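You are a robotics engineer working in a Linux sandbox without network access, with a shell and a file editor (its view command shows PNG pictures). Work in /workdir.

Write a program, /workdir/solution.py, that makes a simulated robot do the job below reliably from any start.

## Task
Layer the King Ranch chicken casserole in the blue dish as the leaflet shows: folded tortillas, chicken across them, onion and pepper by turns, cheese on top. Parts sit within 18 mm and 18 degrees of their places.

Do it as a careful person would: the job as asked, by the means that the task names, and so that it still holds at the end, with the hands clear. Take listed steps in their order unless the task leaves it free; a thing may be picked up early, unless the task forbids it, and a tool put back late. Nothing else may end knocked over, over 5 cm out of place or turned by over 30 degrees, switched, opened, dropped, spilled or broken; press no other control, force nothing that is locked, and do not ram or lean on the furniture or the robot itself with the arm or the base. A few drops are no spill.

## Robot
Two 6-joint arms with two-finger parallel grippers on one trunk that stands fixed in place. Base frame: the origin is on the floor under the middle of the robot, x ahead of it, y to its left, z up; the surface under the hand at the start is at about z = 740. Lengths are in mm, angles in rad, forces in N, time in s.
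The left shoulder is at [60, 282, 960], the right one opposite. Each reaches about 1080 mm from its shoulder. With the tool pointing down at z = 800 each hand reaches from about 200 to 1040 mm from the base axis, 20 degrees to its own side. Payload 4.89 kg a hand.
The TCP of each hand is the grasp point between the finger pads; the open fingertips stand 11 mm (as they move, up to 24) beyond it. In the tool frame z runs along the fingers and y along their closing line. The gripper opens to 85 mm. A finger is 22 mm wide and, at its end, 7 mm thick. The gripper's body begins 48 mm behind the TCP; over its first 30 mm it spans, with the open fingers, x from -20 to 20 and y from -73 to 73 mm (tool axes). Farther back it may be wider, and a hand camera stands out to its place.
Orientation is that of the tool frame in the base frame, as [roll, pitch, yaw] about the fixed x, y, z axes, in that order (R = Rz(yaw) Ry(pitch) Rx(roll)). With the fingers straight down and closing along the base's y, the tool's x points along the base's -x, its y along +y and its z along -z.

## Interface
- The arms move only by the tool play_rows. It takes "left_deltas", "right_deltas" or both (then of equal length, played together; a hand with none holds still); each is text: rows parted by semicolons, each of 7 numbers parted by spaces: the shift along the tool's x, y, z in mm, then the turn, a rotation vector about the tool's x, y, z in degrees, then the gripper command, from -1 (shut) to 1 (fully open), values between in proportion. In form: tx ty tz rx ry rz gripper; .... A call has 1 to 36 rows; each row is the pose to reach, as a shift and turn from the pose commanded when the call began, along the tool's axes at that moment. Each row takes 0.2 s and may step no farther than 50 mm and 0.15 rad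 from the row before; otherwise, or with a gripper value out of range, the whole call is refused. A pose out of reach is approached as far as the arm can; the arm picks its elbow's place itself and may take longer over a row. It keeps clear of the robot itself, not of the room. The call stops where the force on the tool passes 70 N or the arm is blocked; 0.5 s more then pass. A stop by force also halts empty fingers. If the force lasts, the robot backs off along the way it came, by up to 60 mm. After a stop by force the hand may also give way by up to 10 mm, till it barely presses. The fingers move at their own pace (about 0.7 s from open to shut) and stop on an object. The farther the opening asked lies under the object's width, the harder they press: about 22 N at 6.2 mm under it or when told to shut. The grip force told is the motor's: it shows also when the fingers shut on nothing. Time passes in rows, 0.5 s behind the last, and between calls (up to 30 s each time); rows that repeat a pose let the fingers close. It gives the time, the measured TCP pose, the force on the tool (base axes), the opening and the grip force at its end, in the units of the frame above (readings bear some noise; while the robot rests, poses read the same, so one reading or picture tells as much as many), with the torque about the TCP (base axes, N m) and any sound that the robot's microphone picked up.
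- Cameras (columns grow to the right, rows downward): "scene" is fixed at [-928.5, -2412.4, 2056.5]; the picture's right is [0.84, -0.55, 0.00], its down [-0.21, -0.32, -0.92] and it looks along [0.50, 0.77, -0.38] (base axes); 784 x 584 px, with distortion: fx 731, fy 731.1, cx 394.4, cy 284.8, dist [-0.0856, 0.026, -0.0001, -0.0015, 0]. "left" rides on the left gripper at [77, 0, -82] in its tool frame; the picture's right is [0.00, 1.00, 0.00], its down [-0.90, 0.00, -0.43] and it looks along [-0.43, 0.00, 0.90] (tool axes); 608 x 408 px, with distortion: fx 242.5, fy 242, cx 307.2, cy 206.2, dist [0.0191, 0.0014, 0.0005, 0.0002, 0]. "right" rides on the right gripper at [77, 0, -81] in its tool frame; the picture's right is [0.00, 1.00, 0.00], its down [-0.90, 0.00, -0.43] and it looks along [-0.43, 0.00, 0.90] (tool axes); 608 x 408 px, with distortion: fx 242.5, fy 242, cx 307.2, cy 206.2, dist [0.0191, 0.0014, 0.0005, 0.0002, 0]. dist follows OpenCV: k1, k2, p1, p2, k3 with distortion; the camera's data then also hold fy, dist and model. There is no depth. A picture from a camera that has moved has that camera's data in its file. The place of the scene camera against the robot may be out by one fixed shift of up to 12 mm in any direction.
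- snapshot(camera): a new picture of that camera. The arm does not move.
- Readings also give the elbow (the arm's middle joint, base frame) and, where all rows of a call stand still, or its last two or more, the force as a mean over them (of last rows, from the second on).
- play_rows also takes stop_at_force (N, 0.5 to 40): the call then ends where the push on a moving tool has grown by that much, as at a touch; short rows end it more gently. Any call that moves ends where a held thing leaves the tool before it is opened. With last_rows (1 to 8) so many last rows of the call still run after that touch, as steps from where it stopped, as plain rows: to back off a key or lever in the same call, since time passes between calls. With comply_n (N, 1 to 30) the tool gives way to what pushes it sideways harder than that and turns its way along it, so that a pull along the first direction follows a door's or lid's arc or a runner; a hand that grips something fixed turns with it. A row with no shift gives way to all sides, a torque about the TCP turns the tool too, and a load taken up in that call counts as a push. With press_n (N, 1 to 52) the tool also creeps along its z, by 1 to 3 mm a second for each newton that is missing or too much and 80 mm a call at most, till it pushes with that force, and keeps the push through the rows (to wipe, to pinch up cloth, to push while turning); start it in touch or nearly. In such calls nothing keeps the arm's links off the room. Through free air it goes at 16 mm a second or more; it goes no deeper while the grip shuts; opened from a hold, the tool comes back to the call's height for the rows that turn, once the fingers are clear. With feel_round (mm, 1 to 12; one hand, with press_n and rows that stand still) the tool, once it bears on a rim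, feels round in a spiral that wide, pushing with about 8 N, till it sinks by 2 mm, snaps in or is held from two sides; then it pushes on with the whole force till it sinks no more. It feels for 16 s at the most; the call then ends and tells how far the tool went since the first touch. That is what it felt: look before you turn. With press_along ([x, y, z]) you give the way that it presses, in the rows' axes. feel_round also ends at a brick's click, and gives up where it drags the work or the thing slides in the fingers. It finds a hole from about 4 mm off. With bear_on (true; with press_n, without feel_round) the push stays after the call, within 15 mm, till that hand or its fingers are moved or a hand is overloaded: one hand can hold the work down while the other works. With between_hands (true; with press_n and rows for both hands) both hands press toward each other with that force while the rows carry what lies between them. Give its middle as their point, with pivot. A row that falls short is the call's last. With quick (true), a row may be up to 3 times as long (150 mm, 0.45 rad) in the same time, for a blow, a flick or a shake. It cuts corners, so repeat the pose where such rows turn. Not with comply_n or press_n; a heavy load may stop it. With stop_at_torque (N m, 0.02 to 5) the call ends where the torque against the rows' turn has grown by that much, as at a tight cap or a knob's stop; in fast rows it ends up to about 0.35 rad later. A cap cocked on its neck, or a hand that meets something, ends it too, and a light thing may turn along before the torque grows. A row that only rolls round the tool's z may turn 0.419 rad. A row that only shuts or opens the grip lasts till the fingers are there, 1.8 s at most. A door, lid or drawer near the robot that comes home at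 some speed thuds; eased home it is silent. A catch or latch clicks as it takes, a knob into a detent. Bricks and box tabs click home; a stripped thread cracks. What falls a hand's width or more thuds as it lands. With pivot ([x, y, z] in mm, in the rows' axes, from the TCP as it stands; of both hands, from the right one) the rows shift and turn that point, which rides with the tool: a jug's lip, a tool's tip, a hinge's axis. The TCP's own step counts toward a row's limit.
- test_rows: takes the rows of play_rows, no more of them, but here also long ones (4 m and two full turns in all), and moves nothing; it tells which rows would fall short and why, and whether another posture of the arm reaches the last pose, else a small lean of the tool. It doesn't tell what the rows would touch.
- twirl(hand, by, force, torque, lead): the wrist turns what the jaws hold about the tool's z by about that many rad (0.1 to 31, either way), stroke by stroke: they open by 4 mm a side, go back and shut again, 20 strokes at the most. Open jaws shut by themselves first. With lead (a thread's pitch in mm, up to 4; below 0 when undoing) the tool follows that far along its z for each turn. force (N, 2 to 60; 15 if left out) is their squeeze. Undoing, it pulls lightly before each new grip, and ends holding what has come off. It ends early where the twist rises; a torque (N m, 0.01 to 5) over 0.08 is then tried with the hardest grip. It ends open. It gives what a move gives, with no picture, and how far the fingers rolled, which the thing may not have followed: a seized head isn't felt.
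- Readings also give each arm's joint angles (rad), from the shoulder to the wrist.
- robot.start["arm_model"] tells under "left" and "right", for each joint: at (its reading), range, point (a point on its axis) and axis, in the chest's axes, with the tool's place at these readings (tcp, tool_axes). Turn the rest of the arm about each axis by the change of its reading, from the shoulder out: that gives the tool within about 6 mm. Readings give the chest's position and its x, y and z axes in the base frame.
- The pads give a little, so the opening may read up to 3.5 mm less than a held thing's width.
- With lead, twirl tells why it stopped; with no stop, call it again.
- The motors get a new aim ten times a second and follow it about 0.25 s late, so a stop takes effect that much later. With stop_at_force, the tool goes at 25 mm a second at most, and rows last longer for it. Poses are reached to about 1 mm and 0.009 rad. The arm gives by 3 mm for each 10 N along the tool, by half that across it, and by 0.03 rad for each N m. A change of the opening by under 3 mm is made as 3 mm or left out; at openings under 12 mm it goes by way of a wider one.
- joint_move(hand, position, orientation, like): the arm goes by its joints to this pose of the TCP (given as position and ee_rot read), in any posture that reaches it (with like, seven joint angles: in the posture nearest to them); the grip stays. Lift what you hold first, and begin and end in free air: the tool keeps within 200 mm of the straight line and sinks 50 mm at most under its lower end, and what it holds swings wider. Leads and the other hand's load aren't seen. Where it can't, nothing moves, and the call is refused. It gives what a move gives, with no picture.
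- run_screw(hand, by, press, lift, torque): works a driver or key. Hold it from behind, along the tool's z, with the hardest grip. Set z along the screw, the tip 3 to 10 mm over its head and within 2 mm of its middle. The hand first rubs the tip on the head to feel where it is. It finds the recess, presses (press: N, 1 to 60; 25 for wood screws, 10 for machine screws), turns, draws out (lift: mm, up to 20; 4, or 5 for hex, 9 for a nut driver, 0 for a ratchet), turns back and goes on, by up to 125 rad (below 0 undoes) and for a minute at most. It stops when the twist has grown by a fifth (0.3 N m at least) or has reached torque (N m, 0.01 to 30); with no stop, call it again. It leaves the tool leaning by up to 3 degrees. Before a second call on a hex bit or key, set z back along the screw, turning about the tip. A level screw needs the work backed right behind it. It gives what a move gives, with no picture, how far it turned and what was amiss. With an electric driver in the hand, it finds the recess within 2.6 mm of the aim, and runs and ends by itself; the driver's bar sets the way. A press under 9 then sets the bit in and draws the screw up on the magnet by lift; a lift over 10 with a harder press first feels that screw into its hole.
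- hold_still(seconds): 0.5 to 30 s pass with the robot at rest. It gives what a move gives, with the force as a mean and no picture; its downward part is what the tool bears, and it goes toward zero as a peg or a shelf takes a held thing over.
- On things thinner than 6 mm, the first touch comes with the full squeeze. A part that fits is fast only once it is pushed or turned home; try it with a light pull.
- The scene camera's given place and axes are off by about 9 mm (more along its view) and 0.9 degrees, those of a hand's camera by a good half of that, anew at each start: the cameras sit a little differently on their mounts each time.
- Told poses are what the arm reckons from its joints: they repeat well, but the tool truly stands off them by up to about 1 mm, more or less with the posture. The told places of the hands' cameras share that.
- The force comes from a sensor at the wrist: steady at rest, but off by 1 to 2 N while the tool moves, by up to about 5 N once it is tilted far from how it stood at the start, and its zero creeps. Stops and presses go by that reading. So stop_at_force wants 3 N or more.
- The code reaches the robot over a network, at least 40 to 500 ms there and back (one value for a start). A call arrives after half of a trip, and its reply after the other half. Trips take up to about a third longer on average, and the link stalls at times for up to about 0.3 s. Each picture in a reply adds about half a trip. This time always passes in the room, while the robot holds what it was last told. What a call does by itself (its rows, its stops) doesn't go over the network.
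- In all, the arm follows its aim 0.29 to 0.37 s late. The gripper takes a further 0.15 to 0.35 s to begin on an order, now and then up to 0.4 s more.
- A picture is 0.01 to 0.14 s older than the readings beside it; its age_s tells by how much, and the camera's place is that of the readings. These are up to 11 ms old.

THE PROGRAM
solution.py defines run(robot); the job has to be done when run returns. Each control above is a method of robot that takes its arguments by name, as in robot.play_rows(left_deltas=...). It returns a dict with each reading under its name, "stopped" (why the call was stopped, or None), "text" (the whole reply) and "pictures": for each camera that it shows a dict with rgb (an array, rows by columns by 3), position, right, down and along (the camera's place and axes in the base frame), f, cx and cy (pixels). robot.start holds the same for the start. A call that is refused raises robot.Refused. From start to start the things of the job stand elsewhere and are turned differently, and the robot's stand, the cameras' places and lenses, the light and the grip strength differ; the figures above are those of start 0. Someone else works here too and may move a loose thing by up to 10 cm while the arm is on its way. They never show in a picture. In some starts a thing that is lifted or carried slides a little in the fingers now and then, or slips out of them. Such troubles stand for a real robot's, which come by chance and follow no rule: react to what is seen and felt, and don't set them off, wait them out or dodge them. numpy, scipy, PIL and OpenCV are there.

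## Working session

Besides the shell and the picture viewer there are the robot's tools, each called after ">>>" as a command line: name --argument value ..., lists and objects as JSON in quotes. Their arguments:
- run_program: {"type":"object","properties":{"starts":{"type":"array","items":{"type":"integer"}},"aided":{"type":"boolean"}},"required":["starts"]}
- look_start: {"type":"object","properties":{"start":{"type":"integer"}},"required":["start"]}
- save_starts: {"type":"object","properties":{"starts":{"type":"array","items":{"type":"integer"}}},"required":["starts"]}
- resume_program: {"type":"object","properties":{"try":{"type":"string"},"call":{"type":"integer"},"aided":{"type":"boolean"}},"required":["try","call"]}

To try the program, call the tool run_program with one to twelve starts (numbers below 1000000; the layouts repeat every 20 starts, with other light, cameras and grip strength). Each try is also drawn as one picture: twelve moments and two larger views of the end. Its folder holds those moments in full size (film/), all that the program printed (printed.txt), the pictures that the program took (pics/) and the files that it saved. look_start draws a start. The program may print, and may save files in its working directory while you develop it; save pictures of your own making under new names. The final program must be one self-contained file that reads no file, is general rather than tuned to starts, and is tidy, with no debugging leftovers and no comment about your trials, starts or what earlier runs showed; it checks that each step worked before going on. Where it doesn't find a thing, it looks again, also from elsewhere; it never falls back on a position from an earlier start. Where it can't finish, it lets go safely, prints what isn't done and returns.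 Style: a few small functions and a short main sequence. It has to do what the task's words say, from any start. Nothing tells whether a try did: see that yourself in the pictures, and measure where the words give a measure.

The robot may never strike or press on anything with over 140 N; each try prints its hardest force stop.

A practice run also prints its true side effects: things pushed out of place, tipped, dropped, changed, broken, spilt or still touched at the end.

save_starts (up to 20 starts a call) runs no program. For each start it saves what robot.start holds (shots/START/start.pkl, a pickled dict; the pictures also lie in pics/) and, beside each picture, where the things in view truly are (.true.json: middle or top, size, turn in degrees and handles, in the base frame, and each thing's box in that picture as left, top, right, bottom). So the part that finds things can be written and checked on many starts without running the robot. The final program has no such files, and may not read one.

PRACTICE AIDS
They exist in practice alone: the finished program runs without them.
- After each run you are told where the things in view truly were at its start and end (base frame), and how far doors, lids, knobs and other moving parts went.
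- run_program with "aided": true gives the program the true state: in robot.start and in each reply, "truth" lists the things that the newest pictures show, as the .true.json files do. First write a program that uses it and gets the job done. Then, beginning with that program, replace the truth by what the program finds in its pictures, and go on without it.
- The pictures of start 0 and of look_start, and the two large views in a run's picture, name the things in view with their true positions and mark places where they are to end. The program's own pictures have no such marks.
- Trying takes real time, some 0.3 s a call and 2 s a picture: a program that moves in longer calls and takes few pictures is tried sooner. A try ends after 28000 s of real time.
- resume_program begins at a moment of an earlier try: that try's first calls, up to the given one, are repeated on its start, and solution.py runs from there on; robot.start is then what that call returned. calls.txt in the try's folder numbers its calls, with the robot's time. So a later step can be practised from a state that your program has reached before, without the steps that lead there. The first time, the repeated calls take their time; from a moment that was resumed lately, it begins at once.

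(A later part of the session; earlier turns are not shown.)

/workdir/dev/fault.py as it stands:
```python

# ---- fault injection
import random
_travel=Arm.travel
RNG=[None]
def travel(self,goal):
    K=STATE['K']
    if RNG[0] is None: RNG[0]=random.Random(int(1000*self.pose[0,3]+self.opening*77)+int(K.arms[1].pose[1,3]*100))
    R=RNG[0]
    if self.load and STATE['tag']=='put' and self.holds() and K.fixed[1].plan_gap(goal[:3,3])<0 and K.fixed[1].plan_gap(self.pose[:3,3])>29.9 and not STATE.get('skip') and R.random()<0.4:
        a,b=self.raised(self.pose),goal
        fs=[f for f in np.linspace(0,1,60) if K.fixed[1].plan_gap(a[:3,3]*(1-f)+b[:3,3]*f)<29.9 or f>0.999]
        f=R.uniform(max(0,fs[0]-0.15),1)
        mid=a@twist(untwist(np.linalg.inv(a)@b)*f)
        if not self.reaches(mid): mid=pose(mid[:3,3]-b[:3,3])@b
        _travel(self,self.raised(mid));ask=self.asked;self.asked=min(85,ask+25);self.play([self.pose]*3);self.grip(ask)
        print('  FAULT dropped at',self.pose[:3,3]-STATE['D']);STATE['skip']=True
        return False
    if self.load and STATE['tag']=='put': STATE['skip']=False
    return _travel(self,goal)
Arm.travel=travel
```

```bash
cd /workdir; ls; ls dev; wc -l solution.py; cat dev/build.sh
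```

```text
base.py
dev
geo.py
leafrect.py
pics
runs
shots
solution.py
start0
tools_truth.py
build.sh
corr.pkl
data.py
debug.py
dragtest.py
ed.py
fault.py
griptest.py
kit.py
lib.py
old
p1_geom.py
p2_shapes.py
p3_see.py
p4_find.py
p5_arm.py
p6_plan.py
p7_work.py
replay.py
resume.py
shiftfault.py
standtest.py
tour.py
wallfault.py
1263 solution.py
#!/bin/bash
cd /workdir/dev; cat p[0-9]_*.py > ../solution.py; [ "$1" = clean ] || cat debug.py >> ../solution.py; [ "$1" = fault ] && cat fault.py >> ../solution.py; python -c "import ast;ast.parse(open('../solution.py').read())"; wc -l ../solution.py
```

```bash
cd /workdir; sed -n 1,420p solution.py
```

```text
"""Layer the King Ranch chicken casserole in the blue dish, as the leaflet shows."""
from collections import namedtuple
from functools import lru_cache
from itertools import product

import cv2
import numpy as np
from scipy.ndimage import gaussian_filter1d
from scipy.spatial import cKDTree
from scipy.spatial.transform import Rotation

TABLE = 740.0
DOWN = np.diag([-1.0, 1.0, -1.0, 1.0])


# ---------------------------------------------------------------- geometry

@lru_cache(maxsize=1024)
def turned(*angles):
    return Rotation.from_euler("ZYX", angles, degrees=True).as_matrix()


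def pose(at=(0, 0, 0), yaw=0.0, pitch=0.0, roll=0.0):
    """A 4 x 4 pose from a position and turns in degrees about z, y and x."""
    matrix = np.eye(4)
    matrix[:3, :3], matrix[:3, 3] = turned(float(yaw), float(pitch), float(roll)), at
    return matrix


def twist(step):
    """A 4 x 4 pose from a shift (mm) and a rotation vector (degrees)."""
    matrix = pose(step[:3])
    matrix[:3, :3] = Rotation.from_rotvec(step[3:], degrees=True).as_matrix()
    return matrix


def untwist(matrix):
    return np.r_[matrix[:3, 3], Rotation.from_matrix(matrix[:3, :3]).as_rotvec(degrees=True)]


def carry(matrix, points):
    return points @ matrix[:3, :3].T + matrix[:3, 3]


def wrap(degrees):
    return (degrees + 180) % 360 - 180


def heading(vector):
    return np.degrees(np.arctan2(vector[1], vector[0]))


def unit(vectors):
    return vectors / np.maximum(np.linalg.norm(vectors, axis=-1, keepdims=True), 1e-9)


def tilt(matrix):
    return np.degrees(np.arccos(min(1.0, abs(matrix[2, 2]))))


def arc(radius, first, last, centre=(0, 0), count=24):
    angles = np.radians(np.linspace(first, last, count))
    return np.c_[np.cos(angles), np.sin(angles)] * radius + centre


def rounded(length, width, radius=0.5):
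    x, y = length / 2 - radius, width / 2 - radius
    corners = ((x, y), (-x, y), (-x, -y), (x, -y))
    return np.vstack([arc(radius, 90 * i, 90 * i + 90, c, 6) for i, c in enumerate(corners)])


def resample(corners, step):
    """Evenly spaced points round a closed polygon."""
    ring = np.vstack([corners, corners[:1]])
    run = np.r_[0, np.cumsum(np.linalg.norm(np.diff(ring, axis=0), axis=1))]
    at = np.linspace(0, run[-1], int(run[-1] / step), endpoint=False)
    return np.c_[np.interp(at, run, ring[:, 0]), np.interp(at, run, ring[:, 1])]


def outward(outline):
    """The normals of an anticlockwise outline."""
    along = unit(np.roll(outline, -1, 0) - np.roll(outline, 1, 0))
    return np.c_[along[:, 1], -along[:, 0]]


# ---------------------------------------------------------------- shapes

class Shape:
    """An outline in the x-y plane, extruded along z about its middle.

    profile lists the boxes (z, half length, lowest y, highest y) that the outline is scaled into
    for a body with rounded sides. tint weighs the logarithms of red, green and blue into a channel
    in which the body is brighter than what lies round it.
    """

    def __init__(self, corners, height, tint=None, profile=None, hole=None):
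        self.outline, self.height, self.tint = resample(corners, 2.0), height, tint
        (x, y), (half, high), low = self.outline.T, self.outline.max(0), self.outline[:, 1].min()
        levels = np.linspace(-height / 2, height / 2, 4)
        self.rings = np.array([np.c_[x * length / half, np.interp(y, (low, high), span), np.full(len(x), z)]
                               for z, length, *span in profile or [(z, half, low, high) for z in levels]])
        self.hull = np.vstack([np.insert(self.outline[::2], 2, z, 1) for z in levels])
        self.extent = np.abs(self.hull).max(0)
        self.origin = corners.min(0) - 30
        inside = np.zeros(np.ceil(np.ptp(corners, axis=0) * 2 + 120).astype(int)[::-1], np.uint8)
        polygons = [np.rint((p - self.origin) * 2).astype(np.int32) for p in (corners, hole) if p is not None]
        cv2.fillPoly(inside, polygons, 1)
        self.field = (cv2.distanceTransform(1 - inside, cv2.DIST_L2, 5)
                      - cv2.distanceTransform(inside, cv2.DIST_L2, 5)) / 2

    def gap(self, points):
        """The distance of points from the body, negative inside and 30 mm at the most."""
        cells = np.rint((points[..., :2] - self.origin) * 2).astype(int)
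        cells = np.clip(cells, 0, np.array(self.field.shape[::-1]) - 1)
        side, face = self.field[cells[..., 1], cells[..., 0]], np.abs(points[..., 2]) - self.height / 2
        outside = np.hypot(np.maximum(side, 0), np.maximum(face, 0))
        return np.minimum(outside + np.minimum(np.maximum(side, face), 0), 30)


class Food(Shape):
    """A kind of part.

    Its shades are the logarithms of its green and its blue over its red, less the sauce's. Its seats are
    where the jaws can take it: (a pose with y across the part, the width there, how poor a hold it is).
    The jaws close by pinch under that width, which gives a gentle grip of about 10 N.
    """

    def __init__(self, name, shades, pinch, seats, *args, **kwargs):
        super().__init__(*args, **kwargs)
        self.name, self.shades, self.pinch, self.seats = name, np.atleast_2d(shades), pinch, seats


class Solid:
    """A shape at a pose."""

    def __init__(self, shape, at):
        self.shape, self.pose = shape, at

    @property
    def centre(self):
        return self.pose[:3, 3]

    def hull(self):
        return carry(self.pose, self.shape.hull)

    def gap(self, points):
        return self.shape.gap((points - self.centre) @ self.pose[:3, :3])

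    def plan_gap(self, points):
        """The distance of points from the body as seen from above."""
        return self.gap(points * (1, 1, 0) + (0, 0, self.centre[2]))


def standing(part):
    """Whether a part stands on its long edge."""
    return abs(part.pose[2, 1]) > 0.8


def gap(points, solids):
    """The distance of each point from the table or the nearest of the solids."""
    nearest = np.minimum(points[..., 2] - TABLE, 30.0)
    for solid in solids:
        local = (points - solid.centre) @ solid.pose[:3, :3]
        near = (np.abs(local) < solid.shape.extent + 15).all(-1)
        if near.any():
            nearest[near] = np.minimum(nearest[near], solid.shape.gap(local[near]))
    return nearest


def oval(length, width, power):
    circle = arc(1, 0, 360, count=61)[:-1]
    return np.sign(circle) * np.abs(circle) ** (2 / power) * (length / 2, width / 2)


def seats(width, shifts, yaw=0, poorness=0):
    return [(pose(yaw=yaw) @ pose((x, 0, 0)), width, poorness + abs(x) / 6) for x in shifts]


# Each food has its length along x; onion and pepper bulge toward -y, a tortilla's flap opens to +y.
PEPPER_OUTLINE = np.vstack([arc(74, 230, 310, (0, 61.5)), arc(65, 310, 230, (0, 61.5))])
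PEPPER_SEATS = [(pose((0, 61.5, 0), turn) @ pose((0, -69.5, 0)), 9, abs(turn) / 8)
                for turn in (0, 12, -12, 24, -24, 34, -34)]
TORTILLA = Food("tortilla", (0.12, 0.16), 5.5, seats(50, (0, 15, -15, 30, -30, 44, -44)),
                np.vstack([arc(70.5, -21, 21), arc(70.5, 159, 201)]), 14, tint=(-3.0, 3.25, 0),
                profile=[(-6.2, 70.4, -23, 25.3), (-1.7, 67.7, -25.1, 25.1), (2, 62.5, -23.6, 22.5)])
CHICKEN = Food("chicken", (0.01, 0.0), 4.6, seats(45, (0, 10, -10, 20, -20)),
               oval(114.5, 46.4, 2.8), 18, tint=(2.4, -1.5, 0),
               profile=[(-8, 56.3, -22, 22), (-3, 57.3, -23.2, 23.2), (3, 57.3, -23.2, 23.2), (8, 54.3, -21, 21)])
ONION = Food("onion", (0.19, 0.42), 4, seats(44, (0, 6, -6)), arc(44, 180, 360, (0, 22)), 14, tint=(-2.0, 1.9, 0.4))
GREEN_PEPPER = Food("green pepper", (0.45, 0.07), 2, PEPPER_SEATS, PEPPER_OUTLINE, 14, tint=(-1.2, 1.5, -0.3))
RED_PEPPER = Food("red pepper", (-0.73, -0.6), 2, PEPPER_SEATS, PEPPER_OUTLINE, 14, tint=(1.2, -1.2, 0))
CHEESE = Food("cheese", [(-0.17, -0.7), (-0.06, -0.32)], 3,
              seats(50, (0, 13, -13, 26, -26)) + seats(76, (0, 12, -12), 90, 2),
              rounded(76, 50), 10, tint=(0.9, 0.1, -0.8))
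PEPPERS = (GREEN_PEPPER, RED_PEPPER)
LOPSIDED = (ONION, *PEPPERS)
FOODS = (TORTILLA, CHICKEN, ONION, *PEPPERS, CHEESE)

DISH = Shape(rounded(186, 286, 22), 72, tint=(-0.7, 0, 0.7), hole=rounded(166, 266, 12),
             profile=[(-36, 90, -140, 140), (-30, 93, -143, 143), (31, 93, -143, 143), (35, 91, -141, 141)])
SAUCE = Shape(rounded(166, 266, 12), 8, tint=(0.7, 0, -0.7), profile=[(4, 83, -133, 133)])
HANDLE = Shape(rounded(80, 26), 12)
BOARD = Shape(rounded(360, 820, 10), 14, tint=(1.5, -2.5, 0))
LEAFLET = Shape(rounded(297, 420), 80, tint=(-1, 0, 1.1), profile=[(40, 148.5, -210, 210)])
RIM = TABLE + BOARD.height + DISH.height

# The leaflet's layers: the height of the layer's underside over the dish's foot, and each
# part's x, y and turn about the dish's middle. Places next to a wall come first.
RECIPE = (
    (8, [(TORTILLA, 0, y, 0) for y in (96, -96, 32, -32)]),
    (22, [(CHICKEN, x, y, 90) for y in (62, -62) for x in (34, -34)]),
    (40, [(ONION, 0, 98, 0), (GREEN_PEPPER, 0, 49, 0), (ONION, 0, -98, 0), (RED_PEPPER, 0, -49, 0), (ONION, 0, 0, 0)]),
    (54, [(CHEESE, 0, y, 90) for y in (88, -88, 0)]),
)

FLANK = np.array([[0, 0, 1, 0], [1, 0, 0, 0], [0, 1, 0, 0], [0, 0, 0, 1.0]])
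CAMERA_AT = np.array([77.0, 0.0, -82.0])
HOUSING = np.vstack([np.insert(resample(rounded(166, 90), 10) + (22, 0), 2, z, 1) for z in (-74, -110, -160)]
                    + [np.insert(arc(70, 0, 345), 2, z, 1) for z in (-200, -250, -300)])


def fingertip(opening):
    """How far the fingertips stand beyond the TCP: they swing on 57.5 mm links."""
    return np.sqrt(57.5 ** 2 - (opening / 2 - 5.5) ** 2) - 33


@lru_cache(maxsize=None)
def fingers(opening):
    """The pads and their linkages in the tool frame, for a whole number of millimetres."""
    root = (opening / 2, fingertip(opening))
    pad = np.array([(0, 0), (0, -38), (12, -38), (12, -6.5), (7, -6), (7, 0)]) + root
    link = np.array([(0, -38), (-3, -46), (0, 0), (0, 0), (0, 0), (32, -52), (27, -44), (13, -38)]) + root
    link[2:5] = (5, -72), (5, -90), (67, root[1] - 95)
    shapes = Shape(pad, 22), Shape(link, 36)
    return [Solid(shape, pose(yaw=yaw) @ FLANK) for shape in shapes for yaw in (0, 180)]


@lru_cache(maxsize=None)
def hand(opening):
    """Points on the outside of the hand, in the tool frame."""
    corners = [(x, side * (opening / 2 + y), fingertip(opening) - z) for x in (-11, 0, 11) for side in (1, -1)
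               for y, z in ((0, 0), (7, 0), (12, 6.5))]
    points = np.vstack([finger.hull() for finger in fingers(opening)])
    return np.vstack([corners, points[(np.abs(points[:, 1]) > opening / 2 + 2) | (points[:, 2] > 0)], HOUSING])


# ---------------------------------------------------------------- seeing

class View:
    """A hand camera's picture, with the pose of the camera and the pixels that the hand hides."""

    def __init__(self, picture, tool, opening, correction, cast, bias=0):
        self.picture, self.cast = picture, cast
        self.told = pose(np.subtract(picture["position"], bias))
        self.told[:3, :3] = Rotation.from_matrix(
            np.c_[picture["right"], picture["down"], picture["along"]]).as_matrix()
        self.pose = self.told @ correction
        self.log = np.log(cv2.GaussianBlur(picture["rgb"].astype(np.float32), (0, 0), 0.8) + 10)
        hidden = np.zeros(self.log.shape[:2], np.uint8)
        for finger in fingers(round(opening)):
            hidden |= self.silhouette(finger.shape, tool @ finger.pose)[0]
        hidden[-45:] = 1
        self.clear = 1 - cv2.dilate(hidden, np.ones((15, 15), np.uint8), borderValue=1)

    def project(self, points, camera=None):
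        camera = self.pose if camera is None else camera
        local = (points - camera[:3, 3]) @ camera[:3, :3]
        x, y = np.moveaxis(np.clip(local[..., :2] / np.maximum(local[..., 2:], 1), -4, 4), -1, 0)
        lens, square = self.picture, x * x + y * y
        k1, k2, p1, p2, k3 = lens["dist"]
        scale = 1 + square * (k1 + square * (k2 + square * k3))
        return np.stack([lens["cx"] + lens["f"] * (x * scale + 2 * p1 * x * y + p2 * (square + 2 * x * x)),
                         lens["cy"] + lens["fy"] * (y * scale + 2 * p2 * x * y + p1 * (square + 2 * y * y))], -1)

    def shows(self, point):
        local = (point - self.pose[:3, 3]) @ self.pose[:3, :3]
        return 60 < local[2] < 600 and sample(self.clear, self.project(point)[None, None]).any()

    def colour(self, solid):
        """The solid's green and blue over its red, as logarithms; None where glare hides them."""
        inside = self.log[(self.silhouette(solid.shape, solid.pose)[0] & self.clear) > 0]
        unclipped = inside[inside.max(1) < np.log(258)]
        if len(unclipped) <= len(inside) * 0.4:
            return None
        return np.median(unclipped[:, 1:] - unclipped[:, :1], 0) - self.cast

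    def channel(self, shape, pixels):
        """The pixels in the shape's tint, and what to take off them so that a food stands out from the blue dish.

        Red is the first to be clipped by glare; where the tint needs it, it is made up from the green.
        """
        logs = sample(self.log, pixels)
        red, green, blue = np.moveaxis(logs, -1, 0)
        blueness = np.maximum(blue - red - np.float32(self.cast[1] + 0.65), 0)
        if shape.tint[0] > 0:
            red += np.clip((red - np.log(240)) / 0.07, 0, 1) * np.maximum(green - self.cast[0] + 0.04 - red, 0)
        return logs @ np.float32(shape.tint), 5 * blueness * (shape in FOODS)

    def silhouette(self, shape, at):
        """The mask that the shape covers, and the pixels of its skin."""
        rings = self.project(carry(at, shape.rings))
        mask = np.zeros(self.log.shape[:2], np.uint8)
        for share in np.linspace(0, len(rings) - 1, 5 * len(rings) - 4):
            lower, weight = int(share), share % 1
            ring = rings[lower] * (1 - weight) + rings[min(lower + 1, len(rings) - 1)] * weight
            cv2.fillPoly(mask, [np.rint(ring * 8).astype(np.int32)], 1, shift=3)
        return cv2.morphologyEx(mask, cv2.MORPH_CLOSE, np.ones((3, 3), np.uint8)), rings.reshape(-1, 2)


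def sample(image, pixels):
    pixels = pixels.astype(np.float32)
    return cv2.remap(image, pixels[..., 0], pixels[..., 1], cv2.INTER_LINEAR, borderMode=cv2.BORDER_REPLICATE)


def in_sight(points, eye, solids):
    """Which points can be seen from the eye past the solids."""
    rays = points[:, None] + unit(eye - points)[:, None] * np.arange(6, 120, 4)[:, None]
    return gap(rays, solids).min(1) > 0.5


class Edges:
    """Where a view shows the edges that a solid's silhouette should have, within reach (mm)."""

    def __init__(self, view, solid, reach, blockers):
        mask, pixels = view.silhouette(solid.shape, solid.pose)
        contours = cv2.findContours(mask, cv2.RETR_EXTERNAL, cv2.CHAIN_APPROX_NONE)[0]
        contour = max(contours, key=len)[::-1, 0].astype(float) if contours else np.zeros((1, 2))
        normals = outward(gaussian_filter1d(contour, 2, axis=0, mode="wrap"))[::3]
        nearest = cKDTree(pixels).query(contour[::3] + normals)[1]
        per_mm = view.picture["f"] / max((solid.centre - view.pose[:3, 3]) @ view.pose[:3, 2], 60)
        span = int(reach * per_mm) + 3
        steps = np.arange(-span, span + 1)
        lines = pixels[nearest, None] + normals[:, None] * steps[:, None]
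        channel, blue = view.channel(solid.shape, lines)
        channel = gaussian_filter1d(channel - blue * (blue[:, span + 3, None] > 0), 0.7, axis=0, mode="wrap")
        clear = sample(view.clear, lines)
        fall = -gaussian_filter1d(channel, 1.0, axis=1, order=1, mode="nearest") * clear
        likely = np.maximum(fall, 0) * np.exp(-2 * (steps / span) ** 2)
        near_peak = np.abs(steps - steps[likely.argmax(1), None]) <= 2
        weights = np.maximum(fall, 1e-6) ** 3 * near_peak
        shift = (weights * steps).sum(1) / weights.sum(1)
        anchors = solid.shape.rings.reshape(-1, 3)[nearest]
        seen = (clear[:, span] > 0) & (sample(view.clear, contour[None, ::3])[0] > 0)
        seen &= in_sight(carry(solid.pose, anchors), view.pose[:3, 3], blockers)
        self.view, self.share, self.grain = view, seen.mean() * (len(contour) > 30), max(1, per_mm / 1.3)
        self.anchors, self.normals = anchors[seen], normals[seen]
        self.found = (pixels[nearest] + normals * shift[:, None])[seen]
        self.strength = np.clip((fall * near_peak).max(1) / 0.04, 0, 1)[seen]

    def misfit(self, at, camera=None):
        return ((self.view.project(carry(at, self.anchors), camera) - self.found) * self.normals).sum(1) / self.grain


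def solve(misfit, weights, values, slack, scale):
    """Robust least squares for values that are expected to lie within about slack of zero."""
    first = misfit(values)
    slopes = np.array([(misfit(values + 0.1 * step) - first) / 0.1 for step in np.eye(len(values))]).T
    prior, change = np.diag(4 / np.square(slack)), np.zeros(len(values))
    for softness in (3, 2, 1, 1):
        trust = weights / (scale ** 2 + ((first + slopes @ change) / softness) ** 2) / 4
        change = -np.linalg.solve((slopes.T * trust) @ slopes + prior, slopes.T @ (trust * first) + prior @ values)
    return values + change


def fit(solid, views, blockers, slack, reaches=(12, 9, 6, 5, 4, 3, 3)):
    """The solid moved onto its edges in the views, and the share of its outline that agrees."""
    def moved(values):
        return solid.pose @ twist(values[:6])

    def misfit(values):
        at = moved(values)
        return np.concatenate([e.misfit(at) for e in edges]) + values[6]

    values = np.zeros(7)
    for reach in reaches:
        edges = [Edges(view, Solid(solid.shape, moved(values)), reach, blockers) for view in views]
        strength = np.concatenate([e.strength for e in edges])
        stiff = np.r_[1, 1, 1, 0.05, 0.05, 1, 1] if reach > 5 else 1
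        values = solve(misfit, strength, values, np.r_[slack, 0.5] * stiff, 0.3 + reach / 4)
    agreement = (strength / (1 + (misfit(values) / 1.8) ** 4)).sum() / max(len(strength), 1)
    return Solid(solid.shape, moved(values)), agreement * min(1, max(e.share for e in edges) / 0.5)


def furniture(dish):
    """The dish's wall, sauce and handles, and the board that it stands on."""
    parts = ((DISH, (0, 0, 36)), (SAUCE, (0, 0, 4)), (HANDLE, (0, 153, 60)), (HANDLE, (0, -153, 60)),
             (BOARD, (70, 0, -7)))
    return [Solid(shape, dish @ pose(at)) for shape, at in parts]


def calibrate(views, dish):
    """Fit the dish's place and the error of the camera's mount together to views of the dish."""
    def placed(values):
        return dish @ pose((*values[:2], 0), values[2])

    def misfit(values):
        solids, correction = furniture(placed(values)), twist(values[3:9])
        return np.concatenate([e.misfit(solids[i].pose, e.view.told @ correction) + values[9 + i]
                               for i, e in edges])

    values = np.zeros(11)
    for reach in (20, 20, 14, 9, 6, 4, 3, 2):
        wall, sauce, *rest = furniture(placed(values))
        for view in views:
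            view.pose = view.told @ twist(values[3:9])
        edges = [(i, Edges(view, solid, reach, blockers)) for view in views
                 for i, (solid, blockers) in enumerate(((wall, rest[:2]), (sauce, [wall])))]
        strength = np.concatenate([e.strength for _, e in edges])
        values = solve(misfit, strength, values, np.r_[30, 30, 10, 7, 7, 12, 0.8, 0.8, 0.8, 1, 1], 0.3 + reach / 4)
    return placed(values), twist(values[3:9]), np.mean(np.abs(misfit(values)) < 1.6)


# ---------------------------------------------------------------- finding

CELL = 3.0
SCAN_HEIGHT = 9
SURE, PLAUSIBLE = 0.72, 0.58
FLAT, FREE, UPRIGHT = (20, 20, 1, 1, 1, 20), (20, 20, 15, 40, 25, 20), (20, 20, 20, 10, 20, 25)
```

```bash
cd /workdir; sed -n 420,860p solution.py
```

```text
@lru_cache(maxsize=None)
def template(shape, yaw, roll):
    """The slopes that the shape's outline leaves in a plan view; rolled on edge it looks about half as wide."""
    outline = shape.outline * (1, 0.55 if roll else 1) @ pose(yaw=yaw)[:2, :2].T
    half = int(np.hypot(*shape.extent[:2]) / CELL) + 1
    slopes = np.zeros((2 * half + 1, 2 * half + 1, 2), np.float32)
    np.add.at(slopes, tuple(np.rint(outline / CELL).astype(int).T + half), -outward(outline) / len(outline))
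    return slopes


def scan(view, shapes, low, high, hidden=(), roll=0):
    """Rough poses (score, solid) of the shapes in a box, seen in a plan view at the box's floor."""
    grid = np.stack(np.meshgrid(*(np.arange(low[i], high[i], CELL) for i in (0, 1)), low[2], indexing="ij"), -1)
    grid = grid[:, :, 0]
    pixels, clear = view.project(grid), view.clear.copy()
    for solid in hidden:
        clear &= 1 - view.silhouette(solid.shape, solid.pose)[0]
    valid = (sample(clear, pixels) > 0) & (np.linalg.norm(grid - view.pose[:3, 3], axis=-1) < 650)
    if valid.sum() < 100:
        return []
    window = np.ix_(*(np.arange(at.min(), at.max() + 1) for at in np.nonzero(valid)))
    guesses = []
    for shape in shapes:
        plan = cv2.GaussianBlur(np.subtract(*view.channel(shape, pixels[window])), (0, 0), 0.9)
        slopes = np.stack(np.gradient(plan), -1)
        slopes *= valid[window][..., None] / np.sqrt((slopes ** 2).sum(-1, keepdims=True) + 0.06 ** 2)
        half = len(template(shape, 0, roll)) // 2
        slopes = np.pad(slopes, ((half, half), (half, half), (0, 0)))
        yaws = range(0, 360 if shape in LOPSIDED else 180, 10)
        scores = np.array([cv2.matchTemplate(slopes, template(shape, yaw, roll), cv2.TM_CCORR) for yaw in yaws])
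        best = scores.max(0)
        for i, j in np.argwhere((best > 0.4) & (best == cv2.dilate(best, np.ones((15, 15))))):
            at = pose(grid[window][i, j], yaws[scores[:, i, j].argmax()], roll=roll)
            guesses.append((best[i, j], Solid(shape, at)))
    return sorted(guesses, key=lambda guess: -guess[0])


def leanings(shape, wall, floor):
    """The poses in which the shape, with its foot at the floor's height, leans on the dish's outer or inner wall."""
    side, stances = 1 if wall.shape is DISH else -1, []
    for lean, spin in product((35, 50, 65, 80), range(0, 360 if shape in LOPSIDED else 180, 15)):
        turn = pose(pitch=lean) @ pose(yaw=spin)
        x, _, z = carry(turn, shape.hull).T
        stances.append(pose((-x[z - z.min() < RIM - floor].min(), 0, floor - z.min())) @ turn)
    foot = resample(carry(wall.pose, np.insert(wall.shape.outline, 2, 0, 1))[:, :2], 9)
    spots = np.array([pose((*at, 0), heading(side * normal)) for at, normal in zip(foot, outward(foot))])
    return (spots[:, None] @ np.array(stances)).reshape(-1, 4, 4)


def scan_wall(views, shape, wall, floor):
    """The few poses against a wall of the dish in which the shape's outline stands out best in the views."""
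    poses, outline = leanings(shape, wall, floor), resample(shape.outline - 3 * outward(shape.outline), 12)
    points, scores = outline @ poses[:, :3, :2].transpose(0, 2, 1) + poses[:, None, :3, 3], []
    for view in views:
        pixels, rays = view.project(points), view.pose[:3, 3] - poses[:, :3, 3]
        per_mm = np.sign((rays * poses[:, :3, 2]).sum(1)) * view.picture["f"] / np.linalg.norm(rays, axis=1)
        normals = unit(np.roll(pixels, -1, 1) - np.roll(pixels, 1, 1))[..., ::-1] * (-1, 1) * per_mm[:, None, None]
        beyond = pixels + normals * (shape.height / 2 + 5)
        inner, outer = (np.subtract(*view.channel(shape, at)) for at in (pixels, beyond))
        scores.append((np.tanh(3 * (inner - outer)) * sample(view.clear, pixels) * sample(view.clear, beyond)).mean(1))
    best, guesses = np.sort(scores, 0)[-2:].mean(0), []
    while len(guesses) < 8 and best.max() > 0.62:
        guesses.append(Solid(shape, poses[best.argmax()]))
        distances = np.linalg.norm(poses[:, :3, 3] - guesses[-1].centre, axis=1)
        best[best.argmax()] = 0
        best[distances < 30] -= 0.04
    return guesses


def colour_match(view, solid):
    """1 where the picture has the food's colour inside its outline, falling toward 0 for others."""
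    colour = view.colour(solid)
    if colour is None:
        return 0.0 if solid.shape in PEPPERS else 0.95
    spread = np.array([0.03, 0.1]) + 0.2 * np.abs(solid.shape.shades)
    return np.exp(-max(0, np.linalg.norm((colour - solid.shape.shades) / spread, axis=1).min() - 1.3) ** 2 / 4)


def flap_outward(part, views):
    """The tortilla turned so that the curved edge of its flap lies toward +y."""
    def crease(at):
        lines = np.stack([arc(radius, 35, 145, (0, -50), 40) for radius in np.arange(64, 78)], 1)
        total = 0
        for view in views:
            pixels = view.project(carry(at, np.insert(lines, 2, 5, 2)))
            bend = gaussian_filter1d(sample(view.log, pixels).mean(2), 1.2, axis=1, order=2)[:, 3:-3]
            total += (np.abs(gaussian_filter1d(bend, 1.5, axis=0)).max(1) * sample(view.clear, pixels).min(1)).sum()
        return total

    part.pose = max((part.pose, part.pose @ pose(yaw=180)), key=crease)
    return part


def postures(guess, eye, board):
    """The ways in which a guessed part may lie, the likeliest first: (pose, slack of the fit)."""
    def at_height(z):
        at = guess.pose.copy()
        at[:3, 3] += (guess.centre - eye) * (z - guess.centre[2]) / (guess.centre[2] - eye[2])
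        return at

    if standing(guess):
        return [(guess.pose @ pose(roll=roll), UPRIGHT) for roll in (0, 180)]
    floor = guess.centre[2] - SCAN_HEIGHT if board.plan_gap(guess.centre) < 0 else TABLE
    ways = [(at_height(floor + guess.shape.height / 2), slack) for slack in (FLAT, FREE)]
    edge = board.plan_gap(guess.centre + np.insert(arc(10, 0, 345), 2, 0, 1))
    if abs(edge.mean()) < 29:
        downhill, leaning = pose(yaw=15 * edge.argmax()), at_height(TABLE + 17)
        leaning[:3, :3] = (downhill @ pose(pitch=22) @ downhill.T @ leaning)[:3, :3]
        ways.append((leaning, FREE))
    if guess.shape in PEPPERS:
        ways += [(at_height(floor + 12) @ pose(roll=roll), UPRIGHT) for roll in (90, -90)]
    return ways + [(at_height(floor + 18) @ pose(pitch=pitch, roll=roll), FREE)
                   for pitch, roll in ((24, 0), (-24, 0), (0, 28), (0, -28))]


def through_wall(part, sauce):
    """How far a part reaches beyond the middle of the dish's wall, as a reflection in its glaze does."""
    hull = part.hull()
    beyond = sauce.plan_gap(hull[hull[:, 2] < RIM - 5]) - 5
    return min(beyond.max(initial=0), -beyond.min(initial=0))


def refine(shape, starts, views, fixed, neighbours=()):
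    """How sure the best fit from these starts is, and the part as fitted."""
    board, blockers, fits = fixed[4], [fixed[0], *neighbours], []
    for at, slack in starts:
        part, sure = fit(Solid(shape, at), views, blockers, slack)
        if 0.5 < sure and tilt(part.pose) > 12:
            part, sure = fit(part, views, blockers, slack, (5, 5, 4, 3))
        sunk = np.maximum(-gap(part.hull(), fixed) - (2 if fixed[1].plan_gap(part.centre) < 0 else 4), 0)
        part.pose[2, 3] += sunk.max()
        doubt = (0.02 * sunk.max() + 0.2 * sunk.mean() + 0.06 * through_wall(part, fixed[1])
                 + 0.001 * min(tilt(part.pose), 20))
        fits.append((sure - doubt + 0.03 * (slack is FLAT), part))
        sure, part = max(fits, key=lambda entry: entry[0])
        if sure > (0.99, 0.95, 0.85)[min(len(fits), 3) - 1] + 0.1 * (shape in PEPPERS and len(fits) in (3, 4)):
            break
        if sure < 0.25 and shape not in PEPPERS:
            break
    if standing(part) and (part.centre - board.centre) / BOARD.extent ** 2 @ part.pose[:3, 2] < 0:
        part.pose = part.pose @ pose(pitch=180)
    return sure * max(colour_match(view, part) for view in views), part


def overlap(one, other):
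    """Whether two solids take up much the same room."""
    outlines = [cv2.convexHull(np.float32(part.hull()[:, :2])) for part in (one, other)]
    return cv2.intersectConvexConvex(*outlines)[0] > 0.55 * min(map(cv2.contourArea, outlines))


def stacked(one, other):
    """Whether one of two parts rests on the other."""
    lower, upper = sorted((one, other), key=lambda part: part.centre[2])
    return upper.centre[2] > lower.centre[2] + 8 and -6 < lower.gap(upper.hull()).min() < 3


def supported(part, fixed, parts):
    """Whether there is anything for the part to rest on."""
    return gap(part.hull(), fixed + [other for other in parts if other.centre[2] < part.centre[2] - 5]).min() < 15


def clash(one, other):
    """Whether one part would have to pass through the other."""
    core = np.insert(one.shape.outline - 4 * outward(one.shape.outline), 2, 0, 1)
    return np.mean(other.gap(carry(one.pose, core)) < -2) > 0.1


def choose(fitted, expected):
    """The fits that can be believed together; a long outline counts for more, and less is asked of an expected part."""
    parts = []
    for sure, part in sorted(fitted, key=lambda entry: -entry[0] - len(entry[1].shape.outline) / 1500):
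        rivals = [other for other in parts if overlap(part, other)]
        instead = not rivals and any(part.shape is other.shape and overlap(part, other) for other in expected)
        possible = all(stacked(part, other) for other in rivals) and not any(clash(part, other) for other in parts)
        if possible and sure > (PLAUSIBLE if instead or part in expected else SURE):
            parts.append(part)
    return parts


def find(views, boxes, known, hints, fixed, favour):
    """The parts that the views show in the boxes or near known or hinted poses; favour gives foods a head start."""
    fitted, expected, tried = [], [], []
    for hint in hints:
        seeing = [view for view in views if view.shows(hint.centre)]
        if seeing:
            sure, part = refine(hint.shape, [(hint.pose, FREE)], seeing, fixed)
            fitted.append((sure - 0.07, part))
    for old in known:
        seeing = [view for view in views if view.shows(old.centre)]
        inside = fixed[1].plan_gap(old.centre) < 0
        laid = inside and tilt(old.pose) < 4
        if seeing:
            starts = [(old.pose, slack) for slack in ((FLAT,) if laid else (FLAT, FREE))]
            sure, part = refine(old.shape, starts, seeing, fixed, [other for other in known if other is not old])
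            fitted.append((sure + 0.1 * laid, part))
            if inside and sure > PLAUSIBLE:
                expected.append(part)
    guesses = [(score * colour_match(view, guess) ** 0.5, guess, view)
               for view, box in product(views, boxes) for score, guess in scan(view, *box)]
    for score, guess, view in sorted(guesses, key=lambda entry: -entry[0]):
        repeat = sum(guess.shape is old.shape and standing(guess) == standing(old)
                     and np.linalg.norm(guess.centre - old.centre) < 15 for old in tried)
        taken = any(sure > 0.85 + favour.get(guess.shape, 0) and overlap(guess, part) for sure, part in fitted)
        if score > 0.55 and repeat < 2 and not taken:
            tried.append(guess)
            seeing = [other for other in views if other is view or other.shows(guess.centre)]
            fitted.append(refine(guess.shape, postures(guess, view.pose[:3, 3], fixed[4]), seeing, fixed))
    parts = choose([(sure + favour.get(part.shape, 0), part) for sure, part in fitted], expected)
    return [flap_outward(part, views) if part.shape is TORTILLA else part for part in parts]


def fit_dish(dish, views):
    """The dish's wall as the views show it, starting from a rough pose of the dish, and how sure that is."""
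    wall, _, *handles, _ = furniture(dish)
    return fit(wall, views, handles, (30, 30, 0.1, 0.1, 0.1, 10), (20, 14, 9, 6, 4, 3))


def find_leaflet(views, dish):
    """The leaflet that leans behind the board."""
    guesses = [dish @ pose((275, y, -12), pitch=-60) @ pose((148.5, 0, -40)) for y in range(-140, 141, 70)]
    fits = [fit(Solid(LEAFLET, at), views, [], (30, 60, 20, 5, 0.1, 5), (60, 45, 30, 15, 8, 5, 5, 4)) for at in guesses]
    return max(fits, key=lambda result: result[1])[0]


# ---------------------------------------------------------------- moving

CRUISE = TABLE + 102
WIDE = 85


class Stuck(Exception):
    """The job cannot go on."""


def lean_and_yaw(tool):
    """A tool's turn, split into its lean from straight down (a rotation vector) and its yaw."""
    axis = np.cross((0, 0, -1), tool[:3, 2])
    lean = unit(axis) * np.degrees(np.arctan2(np.linalg.norm(axis), -tool[2, 2]))
    return lean, heading((twist(np.r_[0, 0, 0, -lean]) @ tool @ DOWN)[:3, 0])


def line(start, goal, step=40.0):
    """Poses from start to goal, short enough apart for a row each."""
    move = untwist(np.linalg.inv(start) @ goal)
    count = int(max(np.linalg.norm(move[:3]) / step, np.linalg.norm(move[3:]) / 7)) + 1
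    return [start @ twist(move * i / count) for i in range(1, count + 1)]


class Arm:
    """One arm with its gripper and its camera."""

    def __init__(self, robot, side):
        self.robot, self.side, self.sign = robot, side, 1 if side == "left" else -1
        self.base = np.add(robot.start["chest position"], (60, 420 * self.sign, 0))
        self.rest = pose(self.base + (290, -30 * self.sign, 110)) @ DOWN
        self.correction, self.cast, self.bias = np.eye(4), np.zeros(2), np.zeros(3)
        self.wall, self.asked, self.load = np.inf, WIDE, None
        self.read(robot.start)

    def read(self, reply):
        self.pose = pose(reply[f"{self.side}_position"] - self.bias, *np.degrees(reply[f"{self.side}_ee_rot"][::-1]))
        self.opening, self.squeeze = reply[f"{self.side}_gripper_width"], reply[f"{self.side}_gripper_force"]

    def posture(self, tool):
        """Where the forearm ends, seen from the arm's base, the arm's bearing, and the wrist's roll."""
        centre = carry(tool, np.array([0, 0, -242.0])) - self.base
        bearing = np.arctan2(centre[1], centre[0]) + self.sign * np.arcsin(133.5 / max(np.hypot(*centre[:2]), 134))
        normal = np.array([-np.sin(bearing), np.cos(bearing), 0])
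        link = unit(np.cross(tool[:3, 2], normal))
        roll = np.degrees(np.arctan2(link @ tool[:3, 1], -link @ tool[:3, 0]))
        return centre - 100 * link + 133.5 * self.sign * normal, np.degrees(bearing), roll

    def reaches(self, tool):
        end, _, roll = self.posture(tool)
        leftmost = max(end[1] + self.base[1], carry(tool, np.array([0, 0, -290.0]))[1])
        return (np.linalg.norm(end) < 808 and np.hypot(*end[:2]) > 110 and abs(roll) < 163
                and leftmost < self.wall - 82 and end[2] + self.base[2] > CRUISE + 10)

    def gets_to(self, tool):
        """Whether the arm reaches a pose, and also the ways up from it, straight and along the fingers."""
        return all(map(self.reaches, (tool, pose((0, 0, 80)) @ tool, pose((0, 0, 50)) @ tool @ pose((0, 0, -40)))))

    def play(self, poses, **options):
        """Go through the poses; False if the arm was stopped on the way."""
        for first in range(0, len(poses), 36):
            here = np.linalg.inv(self.pose)
            rows = ";".join(" ".join(f"{value:.3f}" for value in (*untwist(here @ at), self.asked / 42.5 - 1))
                            for at in poses[first:first + 36])
            reply = self.robot.play_rows(**{f"{self.side}_deltas": rows}, **options)
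            self.read(reply)
            if reply["stopped"]:
                return False
        return True

    def grip(self, opening):
        self.asked = min(opening, WIDE)
        if not self.play([self.pose] * 2):
            self.play([self.pose] * 6)

    def holds(self, force=1.2):
        return self.squeeze > force and self.opening > self.asked + 0.3

    def raised(self, tool):
        """The pose straight above this one at which the hand passes over the dish, even if its load droops."""
        lowest = carry(tool, hand(50))[:, 2].min()
        if self.load:
            off_centre = np.linalg.norm(tool[:2, :3] @ (self.load.centre - (0, 0, fingertip(50))))
            lowest = min(lowest, carry(tool, self.load.hull())[:, 2].min() - 1.5 * off_centre)
        return pose((0, 0, max(0, CRUISE - lowest))) @ tool

    def travel(self, goal):
        """Go up, across and down to the goal, turning the way that the wrist allows."""
        ends = np.array([np.r_[at[:3, 3], *lean_and_yaw(at)] for at in (self.raised(self.pose), self.raised(goal))])
        for end, at in zip(ends, (self.pose, goal)):
            _, bearing, roll = self.posture(at)
            end[6] = bearing - roll + wrap(end[6] - bearing + roll)
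        change = ends[1] - ends[0]
        count = int(max(np.linalg.norm(change[:3]) / 42, (np.linalg.norm(change[3:6]) + abs(change[6])) / 7)) + 1
        across = [self.raised(twist(at[:6]) @ pose(yaw=at[6]) @ DOWN) for at in np.linspace(*ends, count + 1)]
        poses = line(self.pose, across[0]) + across + line(across[-1], goal) + [goal]
        return self.play(poses) and np.linalg.norm(self.pose[:3, 3] - goal[:3, 3]) < 12

    def ease(self, goal, slow=18.0, step=2.0):
        """Go straight to the goal, the last stretch slowly, stopping at a touch; tells how far short it ended."""
        way = goal[:3, 3] - self.pose[:3, 3]
        near = pose(-unit(way) * min(slow, np.linalg.norm(way))) @ goal
        if not self.play(line(self.pose, near, 30) + line(near, goal, step) + [goal], stop_at_force=4):
            self.play([pose(-unit(way) * 1.5) @ self.pose] * 2)
        return np.linalg.norm(goal[:3, 3] - self.pose[:3, 3])

    def let_go(self, opening):
        """Open the jaws, back out along the fingers and rise."""
        self.grip(opening)
        self.load = None
        back = self.pose @ pose((0, 0, -28 - tilt(self.pose) / 4))
        self.play(line(self.pose, back, 7) + line(back, self.raised(back)))

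    def set_down(self):
        """Empty the hand: a load that is still held is lowered until it touches, and let go."""
        if self.load and self.holds():
            height = carry(self.pose, self.load.hull())[:, 2].min() - TABLE
            self.ease(pose((0, 0, -height)) @ self.pose, slow=height)
            self.let_go(self.opening + 8)
        self.load = None

    def snapshot(self):
        picture = self.robot.snapshot(camera=self.side)["pictures"][self.side]
        return View(picture, self.pose, min(self.opening, WIDE), self.correction, self.cast, self.bias)

    def look(self, point, stations):
        """Views of a point from camera stations (x, y, z from the point, yaw), leaning where reach is short."""
        views = []
        for *offset, yaw in stations:
            tools = [pose(point, pitch=pitch, roll=roll) @ pose(offset) @ pose(yaw=yaw) @ DOWN @ pose(-CAMERA_AT)
                     for pitch, roll in ((0, 0), (-10, 0), (0, 10), (-20, 0), (-10, 10), (-30, 0), (0, 20), (-20, 20))]
            tool = next((tool for tool in map(self.raised, tools) if self.reaches(tool)), None)
            if tool is not None:
                self.asked = WIDE
                self.travel(tool)
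                views.append(self.snapshot())
        return views


# ---------------------------------------------------------------- planning

Grasp = namedtuple("Grasp", "cost tool width opening weak held goal")
Release = namedtuple("Release", "cost tool part")
LET_GO = 5
BUDGET = 50.0
TOLERANCE, NEARLY = 14, 45


def turns(place):
    """The poses in which a part fills a place: chicken and cheese may lie either way round."""
    return [place.pose, place.pose @ pose(yaw=180)] if place.shape in (CHICKEN, CHEESE) else [place.pose]


def miss(part, place):
    """How far a part is from a place: the larger of millimetres, with height counted twice, and degrees."""
    if part.shape is not place.shape:
        return np.inf
    errors = [untwist(np.linalg.inv(at) @ part.pose) for at in turns(place)]
    return min(max(np.linalg.norm(error[:3] * (1, 1, 2)), np.linalg.norm(error[3:])) for error in errors)


def tightness(points, obstacles):
    """Infinite where the points touch something, and else the higher the less room they have."""
    nearest = gap(points, obstacles).min()
    if nearest < 0.4:
        return np.inf
    return 10 * max(0, 1.4 - nearest) + 1.5 * max(0, 6 - gap(points + (0, 0, 5), obstacles).min())


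def around(at, solids):
    """The solids that a hand working at this pose could meet."""
    return [solid for solid in solids
            if np.linalg.norm(solid.centre - at[:3, 3]) < 130 + np.linalg.norm(solid.shape.extent)]


def plan_release(arm, held, width, goal, obstacles, budget=BUDGET):
    """The best way to let go of a held part at its goal: leaning, shifted or higher where room is short.

    A part that is held on edge is leant so far over, with its edge on the ground, that it falls flat.
    """
    to_tool = np.linalg.inv(held.pose)
    along = (goal if standing(held) else goal @ to_tool)[:3, 0]
    across = unit(np.cross((0, 0, 1), along))
    ways = (((32, -32, 40, -40), (0,), (1, 3)) if standing(held)
            else ((0, 5, -5, 10, -10, 15, -15, 20, -20), (0, 12, -12), (1.5, 4.5, 8, 12)))
    options = [(0.4 * abs(shift) + 0.06 * shift ** 2 + 0.25 * abs(lean) + 0.6 * abs(pitch) + 0.35 * drop,
                shift, lean, pitch, drop) for shift, lean, pitch, drop in product((0, 2.5, -2.5, 5, -5, 8, -8), *ways)]
    obstacles = around(goal, obstacles)
    if not standing(held) and abs(arm.posture(goal @ to_tool)[2]) > 165:
        return None
    best = Release(budget, None, None)
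    for cost, shift, lean, pitch, drop in sorted(options):
        if cost >= best.cost:
            break
        part = Solid(held.shape, twist(np.r_[goal[:3, 3] + across * shift, along * lean + across * pitch])
                     @ pose(-goal[:3, 3]) @ goal)
        part.pose[2, 3] += goal[2, 3] - held.shape.height / 2 + drop - part.hull()[:, 2].min()
        tool = part.pose @ to_tool
        if arm.reaches(tool):
            cost += tightness(np.vstack([carry(tool, hand(min(round(width) + LET_GO, WIDE))), part.hull()]), obstacles)
            if cost < best.cost and arm.gets_to(tool):
                best = Release(cost, tool, part)
    return best if best.part else None


@lru_cache(maxsize=None)
def grasp_options(shape, upright):
    """The ways to take a part, the best first, as (cost, seat, width, pitch, roll, depth, opening, flip, weak).

    upright is 0 for a part that lies flat, and 1 or -1 as its y points up or down. A part that stands
    on edge is taken by its faces or, if it is short enough, by its ends.
    """
    def weakness(lack):
        return 0.3 * abs(lack) + 0.25 * max(0, lack - 2) ** 2 + 2 * max(0, lack + 2.5 - shape.height / 2)

    places, pitches, options = shape.seats, (0, 15, -15, 30, -30, 45, -45), []
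```

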